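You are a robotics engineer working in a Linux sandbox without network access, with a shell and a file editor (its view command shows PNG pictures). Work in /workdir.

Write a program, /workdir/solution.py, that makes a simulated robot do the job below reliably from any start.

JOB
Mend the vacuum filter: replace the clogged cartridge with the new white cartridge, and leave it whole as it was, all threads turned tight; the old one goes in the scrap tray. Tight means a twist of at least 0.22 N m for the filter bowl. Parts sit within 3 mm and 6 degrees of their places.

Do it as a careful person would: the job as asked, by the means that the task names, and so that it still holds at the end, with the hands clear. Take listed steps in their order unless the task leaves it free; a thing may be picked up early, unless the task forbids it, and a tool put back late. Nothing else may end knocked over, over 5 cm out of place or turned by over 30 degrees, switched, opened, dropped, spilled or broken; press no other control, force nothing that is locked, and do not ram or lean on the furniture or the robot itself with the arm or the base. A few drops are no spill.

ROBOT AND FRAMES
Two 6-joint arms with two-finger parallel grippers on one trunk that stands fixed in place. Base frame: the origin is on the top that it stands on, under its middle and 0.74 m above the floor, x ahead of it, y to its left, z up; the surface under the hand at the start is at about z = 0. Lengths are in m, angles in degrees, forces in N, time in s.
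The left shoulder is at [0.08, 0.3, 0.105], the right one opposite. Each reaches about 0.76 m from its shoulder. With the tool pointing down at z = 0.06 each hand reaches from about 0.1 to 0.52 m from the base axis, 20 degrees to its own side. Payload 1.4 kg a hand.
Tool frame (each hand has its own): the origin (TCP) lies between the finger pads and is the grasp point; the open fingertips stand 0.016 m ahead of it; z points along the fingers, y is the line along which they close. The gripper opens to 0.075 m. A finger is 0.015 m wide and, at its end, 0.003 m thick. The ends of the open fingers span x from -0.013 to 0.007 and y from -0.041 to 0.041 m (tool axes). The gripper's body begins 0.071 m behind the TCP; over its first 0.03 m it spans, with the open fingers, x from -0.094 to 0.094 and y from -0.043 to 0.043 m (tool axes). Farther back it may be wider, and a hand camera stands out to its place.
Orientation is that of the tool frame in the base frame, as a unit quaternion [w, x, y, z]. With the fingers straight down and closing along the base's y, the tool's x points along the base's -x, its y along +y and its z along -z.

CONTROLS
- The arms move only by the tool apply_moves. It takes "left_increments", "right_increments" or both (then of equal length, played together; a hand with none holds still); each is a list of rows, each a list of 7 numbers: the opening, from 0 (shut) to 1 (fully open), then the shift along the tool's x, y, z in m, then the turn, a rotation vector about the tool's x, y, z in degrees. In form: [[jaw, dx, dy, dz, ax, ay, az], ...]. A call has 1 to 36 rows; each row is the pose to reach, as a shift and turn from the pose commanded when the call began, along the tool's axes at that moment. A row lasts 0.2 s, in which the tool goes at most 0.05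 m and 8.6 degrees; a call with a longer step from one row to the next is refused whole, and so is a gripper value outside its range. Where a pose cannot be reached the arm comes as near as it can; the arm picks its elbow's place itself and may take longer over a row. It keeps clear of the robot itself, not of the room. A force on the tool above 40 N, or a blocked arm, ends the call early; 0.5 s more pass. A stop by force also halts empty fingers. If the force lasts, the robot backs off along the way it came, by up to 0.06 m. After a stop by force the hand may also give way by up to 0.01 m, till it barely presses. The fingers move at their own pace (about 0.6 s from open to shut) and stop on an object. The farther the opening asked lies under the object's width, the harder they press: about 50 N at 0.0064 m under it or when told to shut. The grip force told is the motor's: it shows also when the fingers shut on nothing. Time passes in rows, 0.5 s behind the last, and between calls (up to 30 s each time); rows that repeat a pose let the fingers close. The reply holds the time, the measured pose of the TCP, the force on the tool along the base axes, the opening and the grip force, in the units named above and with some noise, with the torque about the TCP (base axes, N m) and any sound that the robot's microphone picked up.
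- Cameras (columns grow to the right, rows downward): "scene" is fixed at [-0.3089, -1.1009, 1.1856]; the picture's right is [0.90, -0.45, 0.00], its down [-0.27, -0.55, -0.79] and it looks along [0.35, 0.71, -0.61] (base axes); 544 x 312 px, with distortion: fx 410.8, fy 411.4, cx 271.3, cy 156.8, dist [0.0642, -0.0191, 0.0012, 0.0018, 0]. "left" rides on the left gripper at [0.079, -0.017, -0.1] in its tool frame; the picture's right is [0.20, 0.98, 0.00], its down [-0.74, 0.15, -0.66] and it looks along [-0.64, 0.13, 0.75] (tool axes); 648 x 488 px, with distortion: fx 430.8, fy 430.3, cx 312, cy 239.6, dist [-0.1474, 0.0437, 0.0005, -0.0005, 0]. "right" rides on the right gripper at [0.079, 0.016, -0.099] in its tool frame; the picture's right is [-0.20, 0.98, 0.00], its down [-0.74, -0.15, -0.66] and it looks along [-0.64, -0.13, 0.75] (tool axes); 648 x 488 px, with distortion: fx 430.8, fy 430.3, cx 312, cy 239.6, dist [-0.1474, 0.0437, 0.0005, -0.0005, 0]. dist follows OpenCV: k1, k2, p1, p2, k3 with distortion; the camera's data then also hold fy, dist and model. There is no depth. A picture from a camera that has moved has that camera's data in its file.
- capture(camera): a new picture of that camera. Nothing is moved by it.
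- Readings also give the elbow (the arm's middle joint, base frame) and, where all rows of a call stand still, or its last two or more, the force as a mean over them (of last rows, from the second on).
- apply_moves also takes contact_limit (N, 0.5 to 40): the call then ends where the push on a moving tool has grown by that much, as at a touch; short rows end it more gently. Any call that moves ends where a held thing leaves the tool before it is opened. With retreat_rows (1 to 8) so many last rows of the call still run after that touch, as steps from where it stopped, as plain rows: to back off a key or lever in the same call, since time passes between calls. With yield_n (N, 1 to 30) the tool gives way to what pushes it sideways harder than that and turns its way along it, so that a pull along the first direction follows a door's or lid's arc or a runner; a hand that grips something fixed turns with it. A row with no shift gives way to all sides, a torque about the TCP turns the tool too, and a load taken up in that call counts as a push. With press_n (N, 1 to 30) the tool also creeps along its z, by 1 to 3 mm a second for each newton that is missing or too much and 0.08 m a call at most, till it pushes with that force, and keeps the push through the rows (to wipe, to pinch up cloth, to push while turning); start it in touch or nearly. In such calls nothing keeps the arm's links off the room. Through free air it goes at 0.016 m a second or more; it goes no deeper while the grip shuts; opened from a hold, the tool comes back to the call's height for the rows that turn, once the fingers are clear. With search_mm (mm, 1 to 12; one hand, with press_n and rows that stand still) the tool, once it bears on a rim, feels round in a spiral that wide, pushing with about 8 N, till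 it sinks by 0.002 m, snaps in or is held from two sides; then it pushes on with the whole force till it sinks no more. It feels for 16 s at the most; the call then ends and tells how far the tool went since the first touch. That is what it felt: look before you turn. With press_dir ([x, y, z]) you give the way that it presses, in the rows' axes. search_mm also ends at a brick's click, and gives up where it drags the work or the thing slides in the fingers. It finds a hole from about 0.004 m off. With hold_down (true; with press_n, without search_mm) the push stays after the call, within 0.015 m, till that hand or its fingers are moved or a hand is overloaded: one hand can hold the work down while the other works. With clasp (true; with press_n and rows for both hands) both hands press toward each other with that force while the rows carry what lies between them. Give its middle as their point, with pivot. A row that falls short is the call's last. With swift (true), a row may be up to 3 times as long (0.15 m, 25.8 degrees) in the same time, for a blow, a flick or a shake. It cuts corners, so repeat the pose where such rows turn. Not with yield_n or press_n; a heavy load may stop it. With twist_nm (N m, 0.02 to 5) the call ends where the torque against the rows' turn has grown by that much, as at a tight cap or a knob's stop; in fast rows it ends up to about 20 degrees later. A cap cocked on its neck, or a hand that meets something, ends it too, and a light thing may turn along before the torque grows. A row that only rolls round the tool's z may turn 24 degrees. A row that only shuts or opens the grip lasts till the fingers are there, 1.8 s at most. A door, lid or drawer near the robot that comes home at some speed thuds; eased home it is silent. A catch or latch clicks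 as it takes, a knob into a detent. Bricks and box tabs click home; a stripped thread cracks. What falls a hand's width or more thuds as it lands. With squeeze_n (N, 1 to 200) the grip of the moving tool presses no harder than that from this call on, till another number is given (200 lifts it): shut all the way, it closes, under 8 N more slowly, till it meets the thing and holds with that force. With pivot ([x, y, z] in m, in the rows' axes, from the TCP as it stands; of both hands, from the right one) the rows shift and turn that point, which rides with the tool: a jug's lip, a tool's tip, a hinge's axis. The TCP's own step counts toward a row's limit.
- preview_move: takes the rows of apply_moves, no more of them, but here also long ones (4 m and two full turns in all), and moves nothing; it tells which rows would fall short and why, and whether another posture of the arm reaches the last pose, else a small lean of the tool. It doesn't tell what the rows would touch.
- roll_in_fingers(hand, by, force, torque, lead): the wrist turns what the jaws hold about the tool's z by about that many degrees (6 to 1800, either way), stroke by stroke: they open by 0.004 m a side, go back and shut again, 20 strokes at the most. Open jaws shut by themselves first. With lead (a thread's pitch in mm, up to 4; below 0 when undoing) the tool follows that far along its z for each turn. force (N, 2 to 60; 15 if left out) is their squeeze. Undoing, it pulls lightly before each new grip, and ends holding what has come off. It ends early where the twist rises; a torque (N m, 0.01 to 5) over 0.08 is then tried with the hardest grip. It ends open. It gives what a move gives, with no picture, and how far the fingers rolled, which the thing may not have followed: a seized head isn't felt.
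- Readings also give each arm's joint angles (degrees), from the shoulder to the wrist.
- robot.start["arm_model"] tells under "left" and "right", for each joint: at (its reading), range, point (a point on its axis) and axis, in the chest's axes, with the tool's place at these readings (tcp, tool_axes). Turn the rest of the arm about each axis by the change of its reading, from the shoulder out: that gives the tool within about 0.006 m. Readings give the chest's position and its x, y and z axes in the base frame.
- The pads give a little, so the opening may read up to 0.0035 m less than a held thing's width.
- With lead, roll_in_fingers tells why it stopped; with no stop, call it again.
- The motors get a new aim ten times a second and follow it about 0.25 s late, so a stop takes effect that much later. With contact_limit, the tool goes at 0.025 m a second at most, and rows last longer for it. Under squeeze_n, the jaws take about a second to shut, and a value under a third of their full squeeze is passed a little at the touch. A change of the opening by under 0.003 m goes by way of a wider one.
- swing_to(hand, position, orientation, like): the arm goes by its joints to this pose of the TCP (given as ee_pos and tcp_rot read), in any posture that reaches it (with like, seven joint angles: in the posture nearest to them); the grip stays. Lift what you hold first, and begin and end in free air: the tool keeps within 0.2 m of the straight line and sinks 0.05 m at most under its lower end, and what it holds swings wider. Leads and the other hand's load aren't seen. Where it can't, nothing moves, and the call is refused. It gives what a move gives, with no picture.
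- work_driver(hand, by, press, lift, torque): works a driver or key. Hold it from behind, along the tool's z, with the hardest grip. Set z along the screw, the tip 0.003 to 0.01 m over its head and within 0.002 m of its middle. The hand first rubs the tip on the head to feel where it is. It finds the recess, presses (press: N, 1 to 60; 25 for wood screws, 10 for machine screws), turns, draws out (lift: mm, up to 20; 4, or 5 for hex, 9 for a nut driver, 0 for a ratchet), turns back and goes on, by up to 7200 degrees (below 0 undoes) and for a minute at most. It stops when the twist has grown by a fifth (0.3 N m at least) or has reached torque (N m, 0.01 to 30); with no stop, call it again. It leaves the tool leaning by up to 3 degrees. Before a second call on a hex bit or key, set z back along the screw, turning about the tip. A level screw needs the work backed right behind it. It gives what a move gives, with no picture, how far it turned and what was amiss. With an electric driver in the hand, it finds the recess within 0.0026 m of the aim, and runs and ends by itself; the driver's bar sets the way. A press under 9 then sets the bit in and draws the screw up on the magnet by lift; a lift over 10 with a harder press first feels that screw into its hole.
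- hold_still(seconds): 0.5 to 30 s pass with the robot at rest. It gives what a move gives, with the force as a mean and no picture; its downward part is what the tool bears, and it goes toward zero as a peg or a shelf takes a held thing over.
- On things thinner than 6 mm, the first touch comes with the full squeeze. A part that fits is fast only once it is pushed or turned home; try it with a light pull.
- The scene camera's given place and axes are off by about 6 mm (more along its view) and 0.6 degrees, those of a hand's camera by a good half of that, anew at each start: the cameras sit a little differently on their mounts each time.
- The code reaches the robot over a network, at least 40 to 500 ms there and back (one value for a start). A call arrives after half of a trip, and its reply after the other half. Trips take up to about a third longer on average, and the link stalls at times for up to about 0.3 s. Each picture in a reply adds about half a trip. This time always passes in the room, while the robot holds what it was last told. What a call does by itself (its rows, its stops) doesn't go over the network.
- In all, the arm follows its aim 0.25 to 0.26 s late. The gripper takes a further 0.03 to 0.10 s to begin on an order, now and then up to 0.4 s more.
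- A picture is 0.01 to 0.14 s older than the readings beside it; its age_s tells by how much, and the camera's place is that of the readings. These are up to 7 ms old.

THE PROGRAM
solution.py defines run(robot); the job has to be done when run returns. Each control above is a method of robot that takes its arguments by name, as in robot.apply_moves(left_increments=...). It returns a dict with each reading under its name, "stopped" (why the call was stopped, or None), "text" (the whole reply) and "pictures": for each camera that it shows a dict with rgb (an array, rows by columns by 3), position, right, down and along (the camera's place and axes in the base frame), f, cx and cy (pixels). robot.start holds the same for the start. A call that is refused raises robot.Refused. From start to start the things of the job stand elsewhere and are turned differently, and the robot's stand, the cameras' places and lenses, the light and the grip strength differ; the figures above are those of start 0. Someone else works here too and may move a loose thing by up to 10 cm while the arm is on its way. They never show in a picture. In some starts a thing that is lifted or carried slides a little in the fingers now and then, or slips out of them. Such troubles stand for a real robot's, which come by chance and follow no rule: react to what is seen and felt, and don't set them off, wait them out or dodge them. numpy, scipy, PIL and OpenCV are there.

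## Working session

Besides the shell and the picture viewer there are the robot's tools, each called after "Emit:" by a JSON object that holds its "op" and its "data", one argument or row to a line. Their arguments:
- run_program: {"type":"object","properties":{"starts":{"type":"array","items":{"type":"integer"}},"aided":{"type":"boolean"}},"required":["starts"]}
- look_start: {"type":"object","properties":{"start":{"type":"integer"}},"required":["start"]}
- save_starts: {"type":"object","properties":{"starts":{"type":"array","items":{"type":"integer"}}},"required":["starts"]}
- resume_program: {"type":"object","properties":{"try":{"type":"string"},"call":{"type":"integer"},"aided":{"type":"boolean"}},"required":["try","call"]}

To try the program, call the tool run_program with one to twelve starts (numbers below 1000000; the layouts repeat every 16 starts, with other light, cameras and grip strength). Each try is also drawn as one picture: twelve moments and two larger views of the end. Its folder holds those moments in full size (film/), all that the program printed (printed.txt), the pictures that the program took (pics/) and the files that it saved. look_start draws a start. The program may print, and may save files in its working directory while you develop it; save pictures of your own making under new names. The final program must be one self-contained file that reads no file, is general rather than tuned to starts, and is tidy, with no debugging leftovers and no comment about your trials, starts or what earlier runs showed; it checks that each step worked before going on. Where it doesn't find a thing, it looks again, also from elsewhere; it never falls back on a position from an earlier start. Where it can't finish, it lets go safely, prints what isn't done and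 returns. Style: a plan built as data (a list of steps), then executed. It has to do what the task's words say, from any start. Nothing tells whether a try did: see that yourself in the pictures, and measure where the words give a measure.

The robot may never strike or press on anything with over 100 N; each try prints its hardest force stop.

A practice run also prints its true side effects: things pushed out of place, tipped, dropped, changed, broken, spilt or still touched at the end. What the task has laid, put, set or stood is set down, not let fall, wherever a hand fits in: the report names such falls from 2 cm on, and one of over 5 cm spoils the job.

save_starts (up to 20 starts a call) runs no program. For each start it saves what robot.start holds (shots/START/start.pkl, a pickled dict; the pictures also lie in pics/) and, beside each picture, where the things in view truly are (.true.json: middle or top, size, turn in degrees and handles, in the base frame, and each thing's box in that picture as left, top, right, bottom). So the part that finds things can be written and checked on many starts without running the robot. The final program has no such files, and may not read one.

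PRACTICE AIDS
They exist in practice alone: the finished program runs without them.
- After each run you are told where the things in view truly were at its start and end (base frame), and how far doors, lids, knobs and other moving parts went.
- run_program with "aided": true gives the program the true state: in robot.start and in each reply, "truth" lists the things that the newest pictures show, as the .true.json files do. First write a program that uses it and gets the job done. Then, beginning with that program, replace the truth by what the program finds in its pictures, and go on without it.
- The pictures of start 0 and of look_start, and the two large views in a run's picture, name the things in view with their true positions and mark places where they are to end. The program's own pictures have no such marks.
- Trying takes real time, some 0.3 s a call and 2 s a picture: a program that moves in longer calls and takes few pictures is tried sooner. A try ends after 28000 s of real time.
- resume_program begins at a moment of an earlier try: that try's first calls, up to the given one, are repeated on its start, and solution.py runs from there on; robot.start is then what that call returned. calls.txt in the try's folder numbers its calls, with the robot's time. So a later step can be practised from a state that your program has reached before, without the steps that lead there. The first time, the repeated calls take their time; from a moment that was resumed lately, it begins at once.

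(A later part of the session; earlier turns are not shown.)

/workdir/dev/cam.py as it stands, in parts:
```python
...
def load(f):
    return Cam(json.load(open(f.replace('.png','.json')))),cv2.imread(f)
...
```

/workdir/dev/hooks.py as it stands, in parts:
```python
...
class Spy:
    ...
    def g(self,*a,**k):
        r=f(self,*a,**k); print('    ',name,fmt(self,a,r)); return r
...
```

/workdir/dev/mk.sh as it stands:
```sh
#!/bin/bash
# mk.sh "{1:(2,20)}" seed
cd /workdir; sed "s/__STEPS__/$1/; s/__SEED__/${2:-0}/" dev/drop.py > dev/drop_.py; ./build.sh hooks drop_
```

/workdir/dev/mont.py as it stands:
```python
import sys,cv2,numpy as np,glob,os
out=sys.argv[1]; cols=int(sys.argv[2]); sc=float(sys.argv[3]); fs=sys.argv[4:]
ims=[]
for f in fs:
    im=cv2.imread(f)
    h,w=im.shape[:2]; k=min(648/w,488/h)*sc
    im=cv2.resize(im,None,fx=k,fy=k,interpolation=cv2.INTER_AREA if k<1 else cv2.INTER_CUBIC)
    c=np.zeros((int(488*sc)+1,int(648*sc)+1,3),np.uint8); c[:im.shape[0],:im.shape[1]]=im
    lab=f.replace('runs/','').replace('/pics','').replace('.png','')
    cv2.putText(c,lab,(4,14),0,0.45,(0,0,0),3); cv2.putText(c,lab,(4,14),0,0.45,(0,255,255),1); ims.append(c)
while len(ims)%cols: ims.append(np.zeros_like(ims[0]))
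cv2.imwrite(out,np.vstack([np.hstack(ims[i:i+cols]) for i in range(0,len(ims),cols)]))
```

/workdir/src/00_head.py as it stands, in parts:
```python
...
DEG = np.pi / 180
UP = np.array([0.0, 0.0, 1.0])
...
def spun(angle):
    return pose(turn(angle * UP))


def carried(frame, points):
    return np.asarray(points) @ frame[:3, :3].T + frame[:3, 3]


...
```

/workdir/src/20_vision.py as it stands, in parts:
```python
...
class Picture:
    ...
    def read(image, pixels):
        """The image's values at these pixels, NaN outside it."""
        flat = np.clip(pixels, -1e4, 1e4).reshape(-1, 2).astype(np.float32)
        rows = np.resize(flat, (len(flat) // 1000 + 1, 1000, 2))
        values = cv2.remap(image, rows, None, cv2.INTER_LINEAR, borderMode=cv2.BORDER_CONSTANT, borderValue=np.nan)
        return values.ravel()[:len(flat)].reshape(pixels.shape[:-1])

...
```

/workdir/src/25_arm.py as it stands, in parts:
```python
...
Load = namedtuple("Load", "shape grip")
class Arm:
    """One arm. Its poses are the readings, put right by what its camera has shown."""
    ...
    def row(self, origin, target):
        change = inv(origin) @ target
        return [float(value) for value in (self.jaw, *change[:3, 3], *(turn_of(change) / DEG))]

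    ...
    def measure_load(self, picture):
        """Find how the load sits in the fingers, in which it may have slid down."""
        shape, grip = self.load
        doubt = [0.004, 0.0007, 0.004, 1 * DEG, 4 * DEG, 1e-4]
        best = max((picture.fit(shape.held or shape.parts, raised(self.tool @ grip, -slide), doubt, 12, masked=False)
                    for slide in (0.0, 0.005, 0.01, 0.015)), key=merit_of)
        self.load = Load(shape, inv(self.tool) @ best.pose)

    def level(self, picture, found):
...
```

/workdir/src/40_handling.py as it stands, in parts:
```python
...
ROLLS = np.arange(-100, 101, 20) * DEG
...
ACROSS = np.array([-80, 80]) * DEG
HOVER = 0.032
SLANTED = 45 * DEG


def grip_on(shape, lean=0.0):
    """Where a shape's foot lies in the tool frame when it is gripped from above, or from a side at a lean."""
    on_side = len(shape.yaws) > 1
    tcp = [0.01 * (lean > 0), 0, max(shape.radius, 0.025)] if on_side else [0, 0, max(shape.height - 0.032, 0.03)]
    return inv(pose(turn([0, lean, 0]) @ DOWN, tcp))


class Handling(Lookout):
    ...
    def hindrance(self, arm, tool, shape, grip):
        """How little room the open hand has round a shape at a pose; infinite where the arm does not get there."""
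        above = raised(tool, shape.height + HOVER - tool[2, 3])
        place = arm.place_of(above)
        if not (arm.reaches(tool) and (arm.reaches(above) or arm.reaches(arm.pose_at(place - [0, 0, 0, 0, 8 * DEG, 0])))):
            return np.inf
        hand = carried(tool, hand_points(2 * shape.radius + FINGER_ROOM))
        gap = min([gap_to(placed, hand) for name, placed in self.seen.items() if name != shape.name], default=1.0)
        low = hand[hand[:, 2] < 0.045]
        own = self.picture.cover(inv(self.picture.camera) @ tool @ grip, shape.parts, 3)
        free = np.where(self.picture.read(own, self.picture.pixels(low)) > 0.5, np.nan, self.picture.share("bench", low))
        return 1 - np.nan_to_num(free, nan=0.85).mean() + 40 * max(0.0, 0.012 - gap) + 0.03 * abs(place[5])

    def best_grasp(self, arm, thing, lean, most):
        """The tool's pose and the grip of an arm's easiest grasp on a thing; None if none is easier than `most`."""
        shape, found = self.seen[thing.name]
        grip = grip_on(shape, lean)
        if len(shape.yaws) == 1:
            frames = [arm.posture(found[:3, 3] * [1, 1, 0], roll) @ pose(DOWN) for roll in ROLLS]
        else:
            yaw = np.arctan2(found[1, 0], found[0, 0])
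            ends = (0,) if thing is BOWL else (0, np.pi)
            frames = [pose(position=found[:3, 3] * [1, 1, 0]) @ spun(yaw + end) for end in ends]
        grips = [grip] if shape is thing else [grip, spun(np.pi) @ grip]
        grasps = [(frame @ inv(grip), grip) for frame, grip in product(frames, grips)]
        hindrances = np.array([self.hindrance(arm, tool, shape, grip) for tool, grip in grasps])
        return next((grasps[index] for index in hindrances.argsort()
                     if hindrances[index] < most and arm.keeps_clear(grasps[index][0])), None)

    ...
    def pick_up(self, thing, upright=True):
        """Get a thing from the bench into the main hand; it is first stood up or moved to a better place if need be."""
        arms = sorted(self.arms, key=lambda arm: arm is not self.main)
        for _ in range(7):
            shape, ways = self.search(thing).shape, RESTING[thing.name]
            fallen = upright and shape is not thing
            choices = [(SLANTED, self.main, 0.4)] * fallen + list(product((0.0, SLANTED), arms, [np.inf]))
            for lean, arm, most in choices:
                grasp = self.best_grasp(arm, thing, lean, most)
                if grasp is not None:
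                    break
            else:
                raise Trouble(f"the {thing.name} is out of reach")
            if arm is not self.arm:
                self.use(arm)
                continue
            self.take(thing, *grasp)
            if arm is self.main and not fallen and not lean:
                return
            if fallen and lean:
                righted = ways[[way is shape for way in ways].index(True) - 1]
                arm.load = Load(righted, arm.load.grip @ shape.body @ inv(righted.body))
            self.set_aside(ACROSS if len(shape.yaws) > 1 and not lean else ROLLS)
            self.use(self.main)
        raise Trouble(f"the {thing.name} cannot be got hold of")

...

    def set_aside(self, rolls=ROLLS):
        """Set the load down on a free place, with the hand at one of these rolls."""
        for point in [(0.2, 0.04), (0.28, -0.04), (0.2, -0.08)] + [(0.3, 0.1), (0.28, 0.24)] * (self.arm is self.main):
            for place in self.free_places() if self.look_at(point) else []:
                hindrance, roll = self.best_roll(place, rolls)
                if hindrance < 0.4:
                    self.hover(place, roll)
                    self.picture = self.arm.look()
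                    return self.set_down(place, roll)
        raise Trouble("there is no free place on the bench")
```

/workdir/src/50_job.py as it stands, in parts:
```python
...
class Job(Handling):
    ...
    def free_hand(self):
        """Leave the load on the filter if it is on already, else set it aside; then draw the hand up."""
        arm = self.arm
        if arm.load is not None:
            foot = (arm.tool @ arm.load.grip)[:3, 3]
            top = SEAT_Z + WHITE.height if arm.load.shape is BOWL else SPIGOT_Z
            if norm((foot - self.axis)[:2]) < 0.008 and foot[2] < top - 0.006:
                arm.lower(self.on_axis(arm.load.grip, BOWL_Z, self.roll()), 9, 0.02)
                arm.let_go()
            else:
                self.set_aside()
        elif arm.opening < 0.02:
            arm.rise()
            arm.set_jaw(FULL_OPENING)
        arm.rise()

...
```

View /workdir/dev/o.png

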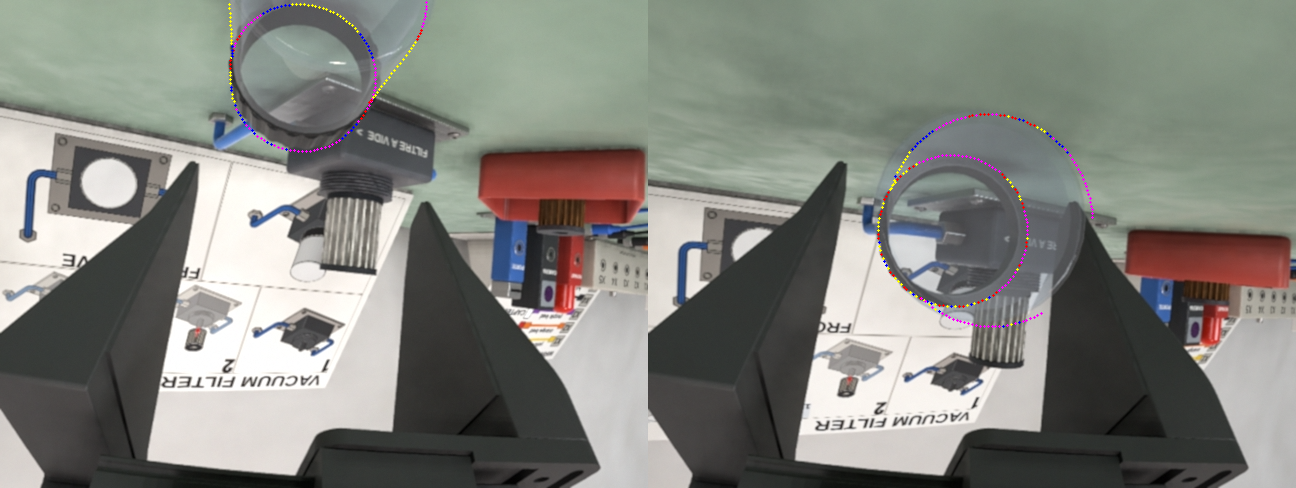

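```bash
cd /workdir && grep -h "     load" runs/01[347]*/log.txt | sed 's/.*load \([a-z]*\) .*fit \([0-9.]*\) \([0-9]*\).*/\1 \2 \3/' | python -c "
import sys,numpy as np,collections
d=collections.defaultdict(list)
for l in sys.stdin:
    a=l.split(); d[a[0]].append(float(a[1]))
for k,v in d.items(): print(k,len(v),np.percentile(v,[0,2,10,50]))
"; python - <<'E'
def sub(f,a,b):
    s=open(f).read(); assert s.count(a)==1,(f,a,s.count(a)); open(f,'w').write(s.replace(a,b))
f='src/40_handling.py'
sub(f,'''        grips = [grip] if shape is thing else [grip, spun(np.pi) @ grip]
''','''        # A leaning hand keeps its camera on the upper side, from where it sees the thing against the bench.
        grips = [each for each in (grip, spun(np.pi) @ grip) if inv(each)[2, 0] > -0.1]
''')
sub(f,'''[0.01 * (lean > 0), 0,''','''[0.01 * np.sign(lean), 0,''')
sub(f,'''            choices = [(SLANTED, self.main, 0.4)] * fallen + list(product((0.0, SLANTED), arms, [np.inf]))
            for lean, arm, most in choices:
''','''            choices = [(EASY, SLANTED, self.main)] * fallen + list(product((EASY, np.inf), (0.0, SLANTED, -SLANTED), arms))
            for most, lean, arm in choices:
''')
sub(f,"if fallen and lean:","if fallen and lean > 0:")
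sub(f,"self.set_aside(ACROSS if len(shape.yaws) > 1 and not lean else ROLLS)","self.set_aside()")
sub(f,'''    def set_aside(self, rolls=ROLLS):
        """Set the load down on a free place, with the hand at one of these rolls."""
''','''    def set_aside(self):
        """Set the load down on a free place."""
        rolls = ROLLS if len(self.arm.load.shape.yaws) == 1 else ACROSS
''')
sub(f,"if hindrance < 0.4:","if hindrance < EASY:")
sub(f,"SLANTED = 45 * DEG\n","SLANTED = 45 * DEG\nEASY = 0.45\n")
sub(f,'''        return 1 - np.nan_to_num(free, nan=0.85).mean() + 40 * max(0.0, 0.012 - gap) + 0.03 * abs(place[5])''','''        stretch = norm((carried(tool, -0.15 * UP) - arm.points[0])[:2])
        return (1 - np.nan_to_num(free, nan=0.85).mean() + 40 * max(0.0, 0.012 - gap) + 0.03 * abs(place[5])
                + 15 * max(0.0, stretch - 0.46))''')
sub(f,'"""How little room the open hand has round a shape at a pose; infinite where the arm does not get there."""','"""How awkward a pose round a shape is for the open hand and its arm; infinite where the arm does not get there."""')
f='src/25_arm.py'
sub(f,'''        self.load = Load(shape, inv(self.tool) @ best.pose)
''','''        if best.share > 0.4:
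            self.load = Load(shape, inv(self.tool) @ best.pose)
''')
E
dev/mk.sh "{1:(3,30),4:(0,25)}" 0
```

```text
bowl 159 [0.38 0.51 0.54 0.83]
clogg 45 [0.55  0.55  0.584 0.63 ]
white 122 [0.44   0.4642 0.491  0.55  ]
1277 solution.py
```

Emit:
{"op": "run_program", "data": {
  "starts": [0,5,12,13,14],
  "aided": true
}}

```text
start 0: the program ran to its end; ended at 1624 s after 1010 calls; force stops 0; side effects: none; picture: runs/021_start0/film.png
truly, at the start (base frame, m): white cartridge middle [0.2, 0.012, 0.024], turned -123.0 degrees; filter bowl middle [0.32, 0.1, 0.074], turned -90.0 degrees; clogged cartridge middle [0.32, 0.1, 0.076], turned -90.0 degrees; scrap tray top [0.263, 0.241, 0.004], turned -85.0 degrees; red cap middle [0.31, 0.395, 0.008], turned -180.0 degrees; scrap tray middle [0.263, 0.241, 0.018], turned -85.0 degrees; blue plug middle [0.37, 0.454, 0.008], turned -90.0 degrees; suction cup pack middle [0.18, -0.26, 0.018], turned -80.0 degrees; leaflet middle [0.58, 0.092, 0.133], turned -86.0 degrees; blue plug middle [0.37, 0.542, 0.008], turned -90.0 degrees; blue lead middle [0.254, 0.498, 0.003]; black plug middle [0.37, 0.59, 0.008], turned -90.0 degrees; black lead middle [0.254, 0.634, 0.003]; black plug middle [0.37, 0.678, 0.008], turned -90.0 degrees
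truly, at the end (base frame, m): filter bowl middle [0.136, 0.065, 0.027], turned -35.0 degrees; suction cup pack middle [0.18, -0.26, 0.018], turned -80.0 degrees; leaflet middle [0.58, 0.092, 0.133], turned -86.0 degrees
['set the bowl on its thread: the bowl cannot be got hold of', 'set the bowl on its thread: the bowl cannot be got hold of', 'set the bowl on its thread: the bowl has slipped out of the fingers', 'Not done: set the bowl on its thread; screw the bowl tight']

start 5: the program ran to its end; ended at 458 s after 267 calls; force stops 0; side effects: none; picture: runs/021_start5/film.png
truly, at the start (base frame, m): white cartridge middle [0.219, 0.221, 0.024], turned 0.0 degrees; filter bowl middle [0.32, 0.15, 0.074], turned -90.0 degrees; clogged cartridge middle [0.32, 0.15, 0.076], turned -90.0 degrees; scrap tray top [0.309, 0.321, 0.004], turned -88.0 degrees; scrap tray middle [0.309, 0.321, 0.018], turned -88.0 degrees; red cap middle [0.31, 0.445, 0.008], turned -180.0 degrees; blue plug middle [0.37, 0.504, 0.008], turned -90.0 degrees; leaflet middle [0.581, 0.137, 0.133], turned -94.0 degrees; suction cup pack middle [0.18, -0.21, 0.018], turned -80.0 degrees; blue lead middle [0.254, 0.548, 0.003]; blue plug middle [0.37, 0.592, 0.008], turned -90.0 degrees; black lead middle [0.254, 0.684, 0.003]
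truly, at the end (base frame, m): white cartridge middle [0.32, 0.15, 0.076], turned -30.0 degrees; filter bowl middle [0.184, 0.328, 0.027], turned 84.0 degrees; clogged cartridge middle [0.305, 0.319, 0.028], turned -52.0 degrees; scrap tray top [0.309, 0.321, 0.004], turned -88.0 degrees; scrap tray middle [0.309, 0.321, 0.018], turned -88.0 degrees; red cap middle [0.31, 0.445, 0.008], turned -180.0 degrees; suction cup pack middle [0.18, -0.21, 0.018], turned -80.0 degrees; blue lead middle [0.254, 0.548, 0.003]; blue plug middle [0.37, 0.504, 0.008], turned -90.0 degrees; blue plug middle [0.37, 0.592, 0.008], turned -90.0 degrees; black lead middle [0.254, 0.684, 0.003]; leaflet middle [0.581, 0.137, 0.133], turned -94.0 degrees
['set the bowl on its thread: something is in the way of the fingers beside the bowl', 'set the bowl on its thread: the bowl is no longer where it was', 'set the bowl on its thread: something is in the way of the fingers beside the bowl', 'Not done: set the bowl on its thread; screw the bowl tight']

start 12: the program ran to its end; ended at 417 s after 211 calls; force stops 0; side effects: none; picture: runs/021_start12/film.png
truly, at the start (base frame, m): white cartridge middle [0.198, 0.068, 0.024], turned 115.0 degrees; filter bowl middle [0.32, 0.2, 0.074], turned -90.0 degrees; clogged cartridge middle [0.32, 0.2, 0.076], turned -90.0 degrees; scrap tray top [0.28, 0.372, 0.004], turned -116.0 degrees; scrap tray middle [0.28, 0.372, 0.018], turned -116.0 degrees; leaflet middle [0.563, 0.173, 0.133], turned -87.0 degrees; red cap middle [0.31, 0.495, 0.008], turned -180.0 degrees; blue plug middle [0.37, 0.554, 0.008], turned -90.0 degrees; suction cup pack middle [0.18, -0.16, 0.018], turned -80.0 degrees; blue lead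 middle [0.254, 0.598, 0.003]
truly, at the end (base frame, m): white cartridge middle [0.32, 0.2, 0.076], turned 171.0 degrees; filter bowl middle [0.175, 0.106, 0.027], turned 129.0 degrees; clogged cartridge middle [0.278, 0.374, 0.028], turned -48.0 degrees; suction cup pack middle [0.18, -0.16, 0.018], turned -80.0 degrees; scrap tray middle [0.28, 0.372, 0.018], turned -116.0 degrees; leaflet middle [0.563, 0.173, 0.133], turned -87.0 degrees; red cap middle [0.31, 0.495, 0.008], turned -180.0 degrees
['set the bowl on its thread: something is in the way of the fingers beside the bowl', 'set the bowl on its thread: something is in the way of the fingers beside the bowl', 'set the bowl on its thread: something is in the way of the fingers beside the bowl', 'Not done: set the bowl on its thread; screw the bowl tight']

start 13: the program ran to its end; ended at 903 s after 583 calls; force stops 0; side effects: none; picture: runs/021_start13/film.png
truly, at the start (base frame, m): white cartridge middle [0.259, 0.046, 0.024], turned 16.0 degrees; filter bowl middle [0.32, 0.2, 0.074], turned -90.0 degrees; clogged cartridge middle [0.32, 0.2, 0.076], turned -90.0 degrees; scrap tray top [0.25, 0.366, 0.004], turned -68.0 degrees; scrap tray middle [0.25, 0.366, 0.018], turned -68.0 degrees; leaflet middle [0.587, 0.164, 0.133], turned -83.0 degrees; suction cup pack middle [0.18, -0.16, 0.018], turned -80.0 degrees; blue plug middle [0.37, 0.554, 0.008], turned -90.0 degrees; blue lead middle [0.254, 0.598, 0.003]; blue plug middle [0.37, 0.642, 0.008], turned -90.0 degrees; black plug middle [0.37, 0.69, 0.008], turned -90.0 degrees; label feeder middle [0.396, -0.735, 0.038], turned -90.0 degrees
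truly, at the end (base frame, m): white cartridge middle [0.32, 0.2, 0.076], turned 65.0 degrees; filter bowl middle [0.153, 0.278, 0.027], turned 171.0 degrees; clogged cartridge middle [0.25, 0.368, 0.028], turned -51.0 degrees; scrap tray top [0.25, 0.367, 0.004], turned -69.0 degrees; scrap tray middle [0.25, 0.367, 0.018], turned -69.0 degrees; suction cup pack middle [0.18, -0.16, 0.018], turned -80.0 degrees; leaflet middle [0.587, 0.164, 0.133], turned -83.0 degrees; blue lead middle [0.254, 0.598, 0.003]; blue plug middle [0.37, 0.642, 0.008], turned -90.0 degrees; black plug middle [0.37, 0.69, 0.008], turned -90.0 degrees
['set the bowl on its thread: the bowl is nowhere to be seen', 'set the bowl on its thread: the bowl is nowhere to be seen', 'set the bowl on its thread: the bowl cannot be got hold of', 'Not done: set the bowl on its thread; screw the bowl tight']

start 14: the program ran to its end; ended at 481 s after 397 calls; force stops 0; side effects: none; picture: runs/021_start14/film.png
truly, at the start (base frame, m): white cartridge middle [0.247, 0.103, 0.024], turned 50.0 degrees; filter bowl middle [0.32, 0.2, 0.074], turned -90.0 degrees; clogged cartridge middle [0.32, 0.2, 0.076], turned -90.0 degrees; scrap tray top [0.259, 0.322, 0.004], turned -74.0 degrees; scrap tray middle [0.259, 0.322, 0.018], turned -74.0 degrees; leaflet middle [0.564, 0.167, 0.133], turned -103.0 degrees; suction cup pack middle [0.18, -0.16, 0.018], turned -80.0 degrees; label feeder middle [0.396, -0.735, 0.038], turned -90.0 degrees
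truly, at the end (base frame, m): white cartridge middle [0.064, -0.144, 0.024], turned 2.0 degrees; filter bowl middle [0.239, -0.021, 0.027], turned -40.0 degrees; clogged cartridge middle [0.259, 0.323, 0.028], turned -60.0 degrees; scrap tray top [0.259, 0.322, 0.004], turned -74.0 degrees; suction cup pack middle [0.18, -0.16, 0.018], turned -80.0 degrees; fitting pack middle [0.21, -0.675, 0.014], turned -95.0 degrees; label feeder middle [0.396, -0.735, 0.038], turned -90.0 degrees
['fit the white cartridge: the fingers do not get round the white cartridge', 'fit the white cartridge: the fingers do not get round the white cartridge', 'fit the white cartridge: the fingers do not get round the white cartridge', 'Not done: fit the white cartridge; set the bowl on its thread; screw the bowl tight']
```

```bash
cd /workdir && cat > dev/g.sh <<'E'
#!/bin/bash
# g.sh run pattern occurrence nlines : compact log after a pattern
f=/workdir/runs/$1/log.txt; n=$(grep -n "$2" $f | sed -n "${3}p" | cut -d: -f1)
sed -n "$n,$((n+$4))p" $f | sed "s/  */ /g; s/'//g; s/\[ /[/g; s/-0\. /0 /g; s/\. / /g; s/ Tz [-0-9.]*//; s/stopped in row.*/STOP/; s/contact_limit/cl/; s/(${DROPT:-[wc]}, ([^)]*))//g; s/ q4.*q6 [-0-9]*//" | cut -c1-${W:-130}
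E
chmod +x dev/g.sh; dev/g.sh 021_start12 "found bowl h27" 1 30; echo; for s in 0 13 14 5; do echo "== $s"; grep "^[^ ]\|found bowl\|best_grasp.*cost\|best_roll" runs/021_start$s/log.txt | sed 's/  */ /g' | cut -c1-100 | head -n 14; done
```

```text
 found bowl h27 [167.7 97.5 5.4] [0 -0.4 42.1] 0.96 117
 best_grasp left lean 45 cost 0.41 place [-59.5 227 27 -44.1 -9.1 101.7]
 #130 l t264 1r j0.96 [0 0 0.] [0 0 0.] p [185.2 95.6 156.2] F [0.2, -0.2, 0.2] w72.6 
 #131 l t268 16r j0.96 [11.2 -1.1 -0.9] [0.1 0 -100.2] p [177.9 103.9 156.8] F [2.4, -3.0, 2.2] w72.6 
 #132 l t271 8r j0.96 [-0.1 3 70.9] [0 45.3 -0.4] p [177.6 105.2 86.1] F [-0.8, -1.0, 1.6] w72.6 
 #133 look l tool [174.4 105.7 85.4]  (b, ([175, 106, 27], 129.0, 91)) 
 level -> [166.9 103.9 0 ] yaw 40.5 slant [-0.9 2.1] lift -4.5 roll 102 last fit 0.96 171
 #134 l t273 1r j0.96 [-8.2 3.7 3.7] [-1.4 -0.8 1.3] p [177.6 108.4 78.4] F [1.5, -1.9, -0.2] w72.6 
 #135 l t274 1r j0.96 [-1 1 0.4] [0.2 -0.4 -0.1] p [176.2 110 77.7] F [2.2, -1.7, -0.4] w72.6 
 #136 l t276 14r j0.96 [-34.2 1.1 33.8] [0.1 0 0.3] {cl: 12} p [180.2 108.7 61.8] F [-2.3, -0.3, 2.4] w72.6 the left forearm leant
 #137 l t278 10r j0.96 [-20.9 5.2 24.1] [-1.2 0.9 -1 ] {cl: 12} p [183 107.7 57.9] F [-1.2, -1.3, 9.6] w72.6 the left forearm lean
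 #138 l t280 9r j0.96 [-16.9 7.8 22.2] [-1.6 1.3 -1.6] {cl: 12} p [183.6 107.1 57.5] F [-2.9, -0.5, 10.4] w72.6 the left forearm l
set the bowl on its thread: something is in the way of the fingers beside the bowl
 #139 l t283 8r j0.96 [68.9 -8.2 -74.7] [-2.7 -43.7 0 ] p [182 109 156.2] F [-0.4, 0.8, -1.7] w72.6 the left forearm leant on some
 #140 l t286 10r j0.96 [-144 12.9 -2.9] [-0.8 -1.4 60.5] p [287.1 209.2 157.4] F [-0.5, -0.9, -0.3] w72.6 hardest press of base, t
 #141 look l tool [285.4 212 152.8]  (b, ([175, 106, 27], 129.0, 91)) 
 level -> [317.9 199.4 0 ] yaw 3.5 slant [-0.3 2.3] lift -1.4 roll 1 last fit 0.98 236
 match_on_filter (bowl, None)
 match_on_filter (clogg, None)
 match_on_filter (white, 0.73 80 z51.6)
 #142 l t290 10r j0.96 [102 -119.2 -4.6] [2.1 -0.7 40.3] p [148.2 133.1 157 ] F [2.5, -3.1, 2.1] w72.6 hardest press of base, trun
 #143 look l tool [148.1 135.9 155.5]  (b, ([175, 106, 27], 129.0, 91)) 
 found bowl h27 [167.8 98.5 5.2] [-1.1 -0.5 42.2] 0.95 125
 best_grasp left lean 45 cost 0.36 place [-59.4 226.2 27 -44.1 -9.1 101.6]
 #145 l t292 1r j0.96 [0 0 -0.] [0 0 -0.] p [148 133.1 157 ] F [1.2, -1.7, 0.9] w72.6 hardest press of base, trunk or arm so far: 
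 #146 l t296 16r j0.96 [-38.8 13.3 2.2] [0.1 -0.1 -103.4] p [178.1 107.6 156.7] F [2.3, -2.0, 2.0] w72.6 hardest press of base, tr
 #147 l t299 8r j0.96 [1.8 1.4 71.1] [0 45 -0.7] p [179.2 104 85.8] F [-0.9, -1.5, 0.4] w72.6 hardest press of base, trunk or arm 
 #148 look l tool [176.2 104.6 85.6]  (b, ([175, 106, 27], 129.0, 91)) 
 level -> [166.8 103.9 0 ] yaw 40.5 slant [-1.1 2.3] lift -4.7 roll 102 last fit 0.92 163
 #149 l t300 1r j0.96 [-7.5 5.7 3.9] [-1.6 -0.9 1.8] p [175.8 110.3 78.4] F [-2.1, 1.2, 0.6] w72.6 hardest press of base, trunk or
 #150 l t302 1r j0.96 [-1 -0.5 0.3] [-0.1 -0.3 0.1] p [177.4 110.1 77.5] F [-2.4, -0.3, -0.4] w72.6 hardest press of base, trunk o

== 0
PRACTICE DROP bowl [234.4 74.8 116.9]
unscrew the bowl and set it aside: the bowl has slipped out of the fingers
 best_grasp left lean 0 cost 0.25 place [-61.6 316.9 30. 0. -0. 0. ]
 found bowl h0 [233.4 76.1 1.5] [-0.4 -0.4 -0. ] 0.93 123
 best_grasp left lean 0 cost 0.22 place [-52.3 283.2 36. 0. -0. 0. ]
PRACTICE DROP bowl [235.4 74.4 42.9]
set the bowl on its thread: the bowl has slipped out of the fingers
 found bowl h27 [261.5 25.7 2.7] [ 1. 1. -68.3] 0.96 113
 best_grasp right lean 45 cost 0.10 place [ 57. 377.1 27. 36.7 -26. -125.3]
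 found bowl h27 [252.9 18.3 3.1] [ 0.4 1.1 -64.5] 0.90 122
 best_grasp right lean 0 cost 0.41 place [ 58.8 372.2 27. 0. -0. 56.7]
 best_roll [170. -90. 0.] cost 0.06 roll 80
 found bowl h27 [180.1 -84.5 3.4] [ 1.1 1.5 -40.7] 0.98 127
 best_grasp left lean 0 cost 0.04 place [-72.6 402.8 27. 0. -0. 31.9]
== 13
PRACTICE DROP bowl [188.8 77.6 118.2]
unscrew the bowl and set it aside: the bowl has slipped out of the fingers
 best_grasp left lean 0 cost 0.03 place [-50.2 318. 30. 0. -0. -20. ]
 found bowl h27 [156.5 272.4 6.2] [ 0.3 0.1 -106. ] 0.76 85
 best_grasp left lean -45 cost 1.31 place [-10.3 100.9 27. -44.8 4.5 84.3]
 found bowl h27 [155. 272.6 4.5] [ 0.2 0.6 -105.6] 0.75 83
 best_grasp left lean -45 cost 1.34 place [-10.3 99.3 27. -44.8 4.2 84.7]
 found bowl h27 [154.7 272.7 4.9] [ -0.2 0.5 -105.7] 0.73 83
 best_grasp left lean -45 cost 1.33 place [-10.3 99. 27. -44.8 4.2 84.6]
 found bowl h27 [154.8 272.5 4.3] [ 0.4 0.7 -105.7] 0.71 80
 best_grasp left lean -45 cost 1.34 place [-10.4 99.2 27. -44.8 4.2 84.7]
 found bowl h27 [154.8 272.8 4.6] [ 0.3 0.3 -105.6] 0.68 76
 best_grasp left lean -45 cost 1.34 place [-10.2 99.1 27. -44.8 4.2 84.6]
 found bowl h27 [155.6 272.3 4.7] [ 0. 0.5 -105.7] 0.75 85
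== 14
PRACTICE DROP bowl [302.6 168.5 112.7]
unscrew the bowl and set it aside: the bowl has slipped out of the fingers
fit the white cartridge: the white cartridge is out of reach
 best_grasp left lean 0 cost 0.27 place [ -91.7 467.9 30. 0. -0. -120. ]
fit the white cartridge: the fingers do not get round the white cartridge
 best_grasp left lean 0 cost 0.18 place [ -91.6 468.1 30. 0. -0. -120. ]
fit the white cartridge: the fingers do not get round the white cartridge
 best_grasp left lean 0 cost 0.18 place [ -91.7 468. 30. 0. -0. -120. ]
fit the white cartridge: the fingers do not get round the white cartridge
 best_grasp left lean 0 cost 0.17 place [ -91.4 467. 30. 0. -0. -120. ]
fit the white cartridge: the fingers do not get round the white cartridge
 best_grasp left lean 0 cost 0.19 place [ -91.7 468.3 30. 0. -0. -120. ]
fit the white cartridge: the fingers do not get round the white cartridge
Not done: fit the white cartridge; set the bowl on its thread; screw the bowl tight
== 5
PRACTICE DROP bowl [291.1 123.1 113.4]
unscrew the bowl and set it aside: the bowl has slipped out of the fingers
 best_grasp left lean 0 cost 0.01 place [-34.5 172.8 30. 0. -0. 20. ]
 found bowl h27 [122.9 45.3 2.3] [-0.1 -0.5 26.3] 0.98 101
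 best_grasp left lean 45 cost 0.10 place [-74. 260.1 27. -44.3 -8.1 100.3]
PRACTICE DROP bowl [121.8 51.6 27.6]
set the bowl on its thread: the bowl has slipped out of the fingers
set the bowl on its thread: the left hand was stopped on its way: stopped in row 11 (left hand): the
 found bowl h27 [172.6 315.3 1.2] [ 1.1 -0.1 175.1] 0.97 111
 best_grasp left lean -45 cost 1.19 place [ 6.8 123.5 27. 9.1 44.1 -11.7]
 found bowl h27 [168.2 327.9 -10.3] [ 2.4 1.9 175.2] 0.75 124
set the bowl on its thread: something is in the way of the fingers beside the bowl
 found bowl h27 [179.9 335.7 2.2] [ 0.2 0.6 175.1] 0.98 132
 best_grasp left lean -45 cost 1.18 place [ 15.1 134.5 27. 15.4 42.3 -20. ]
```

```bash
cd /workdir && grep -m2 "forearm" runs/021_start12/log.txt | sed 's/.*q6 [-0-9]* //'; grep -h "leant\|hardest" runs/*/log.txt | sed 's/.*q6 [-0-9]* //' | cut -c1-110 | sed 's/[0-9]\+/N/g' | sort | uniq -c | sort -rn | head -5; grep -l "leant" runs/*/log.txt; grep "stopped on its way" runs/021_start5/log.txt | head -1; python dev/mont.py dev/o.png 3 .7 runs/021_start12/film/0[789]* runs/021_start0/film/0[345]*
```

```text
the left forearm leant on something, up to 20 N stopped in row 8 (left hand): the force on the tool changed by as much as was asked; the commanded pose now lies on the ro
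the left forearm leant on something, up to 29 N stopped in row 5 (left hand): the force on the tool changed by as much as was asked; the commanded pose now lies on the ro
     32 hardest press of base, trunk or arm so far: N N
     16 the left forearm leant on something, up to N N hardest press of base, trunk or arm so far: N N stopped in ro
      6 the left forearm leant on something, up to N N hardest press of base, trunk or arm so far: N N
      4 the left wrist leant on something, up to N N
      2 the left forearm leant on something, up to N N stopped in row N (left hand): the force on the tool changed by
runs/021_start12/log.txt
runs/021_start5/log.txt
set the bowl on its thread: the left hand was stopped on its way: stopped in row 11 (left hand): the held thing left the tool; the commanded pose is now the measured one
```

View /workdir/dev/o.png

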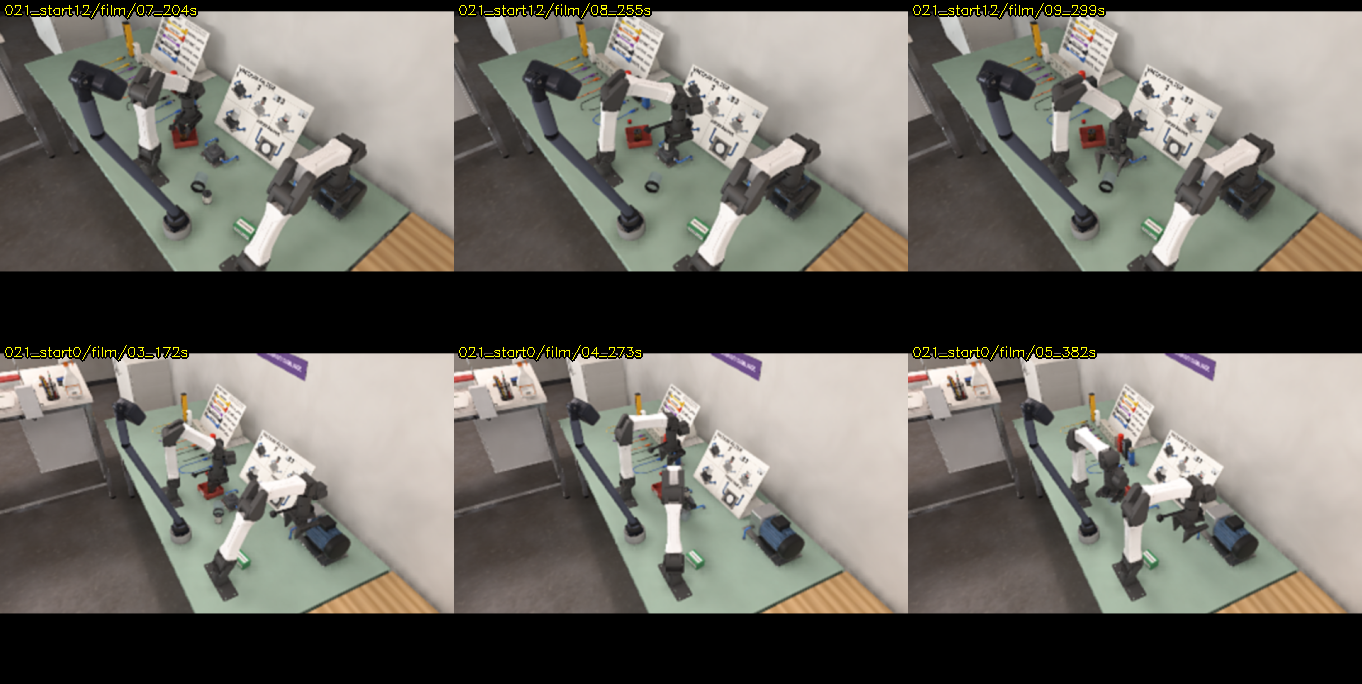

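```bash
cd /workdir && grep "^[^ ]\|found bowl\|best_grasp\|best_roll" runs/021_start0/log.txt | sed 's/  */ /g' | cut -c1-100 | sed -n '16,34p'; cat > dev/t16.py <<'E'
exec(open('dev/lib.py').read())
class R: pass
r=R(); r.start=pickle.load(open('shots/12/start.pkl','rb'))
arm=Arm(r,'left',{})
np.set_printoptions(precision=3)
print(arm.points,arm.axes,arm.rest,arm.limits/DEG,sep='\n')
E
python dev/t16.py; grep -m3 "leant" runs/021_start5/log.txt | cut -c1-220;  grep "leant\|#13[0-9]" runs/021_start12/log.txt | head -8 | sed 's/.*p \[/p [/' | cut -c1-120
```

```text
 best_grasp left lean 0 None
 best_grasp right lean 0 cost 0.41 place [ 58.8 372.2 27. 0. -0. 56.7]
 best_roll [170. -90. 0.] cost 0.06 roll 80
 found bowl h27 [180.1 -84.5 3.4] [ 1.1 1.5 -40.7] 0.98 127
 best_grasp left lean 45 None
 best_grasp left lean 0 cost 0.04 place [-72.6 402.8 27. 0. -0. 31.9]
 best_roll [170. 70. 0.] cost 0.14 roll 80
 found bowl h27 [174.6 73.7 -4. ] [-0. 1.1 14.5] 0.91 116
 best_grasp left lean 45 None
 best_grasp left lean 0 cost 0.09 place [-63.1 253.6 27. 0. -0. 77.7]
 best_roll [170. 50. 0.] cost 0.11 roll -80
 found bowl h27 [165.9 60.6 3.6] [ 1.3 0.4 -146.7] 0.92 124
 best_grasp left lean 45 None
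 best_grasp left lean 0 cost 0.08 place [-66.1 261.8 27. 0. -0. -80.6]
 best_roll [170. 50. 0.] cost 0.12 roll -80
 found bowl h27 [163.5 47.5 2.4] [ -3.3 -0.9 -146.3] 0.89 114
 best_grasp left lean 45 None
 best_grasp left lean 0 cost 0.09 place [-67.7 272.9 27. 0. -0. -78.6]
 best_roll [170. 70. 0.] cost 0.14 roll 80
[[0.06  0.3   0.064]
 [0.08  0.3   0.105]
 [0.19  0.299 0.345]
 [0.442 0.298 0.358]
 [0.482 0.298 0.284]
 [0.443 0.298 0.248]]
[[ 0.     0.    -1.   ]
 [ 0.005  1.     0.   ]
 [ 0.005  1.     0.   ]
 [ 0.005  1.     0.   ]
 [ 1.    -0.005  0.007]
 [-0.007  0.003  1.   ]]
[[-1.    -0.001  0.007  0.399]
 [-0.002  1.    -0.003  0.297]
 [-0.007 -0.003 -1.     0.117]
 [ 0.     0.     0.     1.   ]]
[[-148.27 -112.58  -74.4  -166.63  -87.82 -118.35]
 [ 172.73   93.42   98.6     9.37   88.18  117.65]]
  #159 l t303 13r j0.96 [-32.7   4.8  33.8] [0.1 0.2 0.1] {'contact_limit': 12} p [132.8  59.2  30.2] F [-3.3, 0.9, 9.4] Tz -0.01 w72.2 q4 52 q6 57 the left wrist leant on something, up to 14 N
  #161 l t305 2r j0.96 [-2.8 -1.5  3.9] [ 0.9 -0.6  0.6] {'contact_limit': 12} p [133.5  58.9  26.7] F [-2.9, -1.5, 13.4] Tz 0.0 w72.2 q4 50 q6 57 the left wrist leant on something, up to 20 N
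  #163 l t307 1r j0.00 [-0.  0. -0.] [-0. -0. -0.] {'squeeze_n': 30} p [132.9  58.8  25.9] F [-4.8, -1.2, 11.8] Tz 0.01 w51.3 q4 50 q6 57 the left wrist leant on something, up to 20 N
p [185.2  95.6 156.2] F [0.2, -0.2, 0.2] Tz 0.0 w72.6 q4 81 q6 0 
p [177.9 103.9 156.8] F [2.4, -3.0, 2.2] Tz -0.11 w72.6 q4 82 q6 90 
p [177.6 105.2  86.1] F [-0.8, -1.0, 1.6] Tz 0.04 w72.6 q4 68 q6 55 
  #133 look l tool [174.4 105.7  85.4] ('w', ([320, 200, 76], 169.0, 0)) ('b', ([175, 106, 27], 129.0, 91)) ('c', ([278,
p [177.6 108.4  78.4] F [1.5, -1.9, -0.2] Tz 0.08 w72.6 q4 68 q6 53 
p [176.2 110.   77.7] F [2.2, -1.7, -0.4] Tz 0.0 w72.6 q4 67 q6 54 
p [180.2 108.7  61.8] F [-2.3, -0.3, 2.4] Tz -0.02 w72.6 q4 62 q6 54 the left forearm leant on something, up to 20 N sto
p [183.  107.7  57.9] F [-1.2, -1.3, 9.6] Tz 0.04 w72.6 q4 61 q6 53 the left forearm leant on something, up to 29 N stop
```

```bash
cd /workdir && python - <<'E'
import cv2,glob,numpy as np
fs=[glob.glob('runs/021_start12/film/09*')[0],glob.glob('runs/021_start12/film/07*')[0]]
ims=[cv2.imread(f) for f in fs]; print(ims[0].shape)
h,w=ims[0].shape[:2]
c=[cv2.resize(i[int(.15*h):int(.8*h),int(.25*w):int(.65*w)],None,fx=2.8*544/w,fy=2.8*544/w,interpolation=cv2.INTER_CUBIC) for i in ims]
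cv2.imwrite('dev/o.png',np.hstack(c))
E
```

```text
(400, 640, 3)
```

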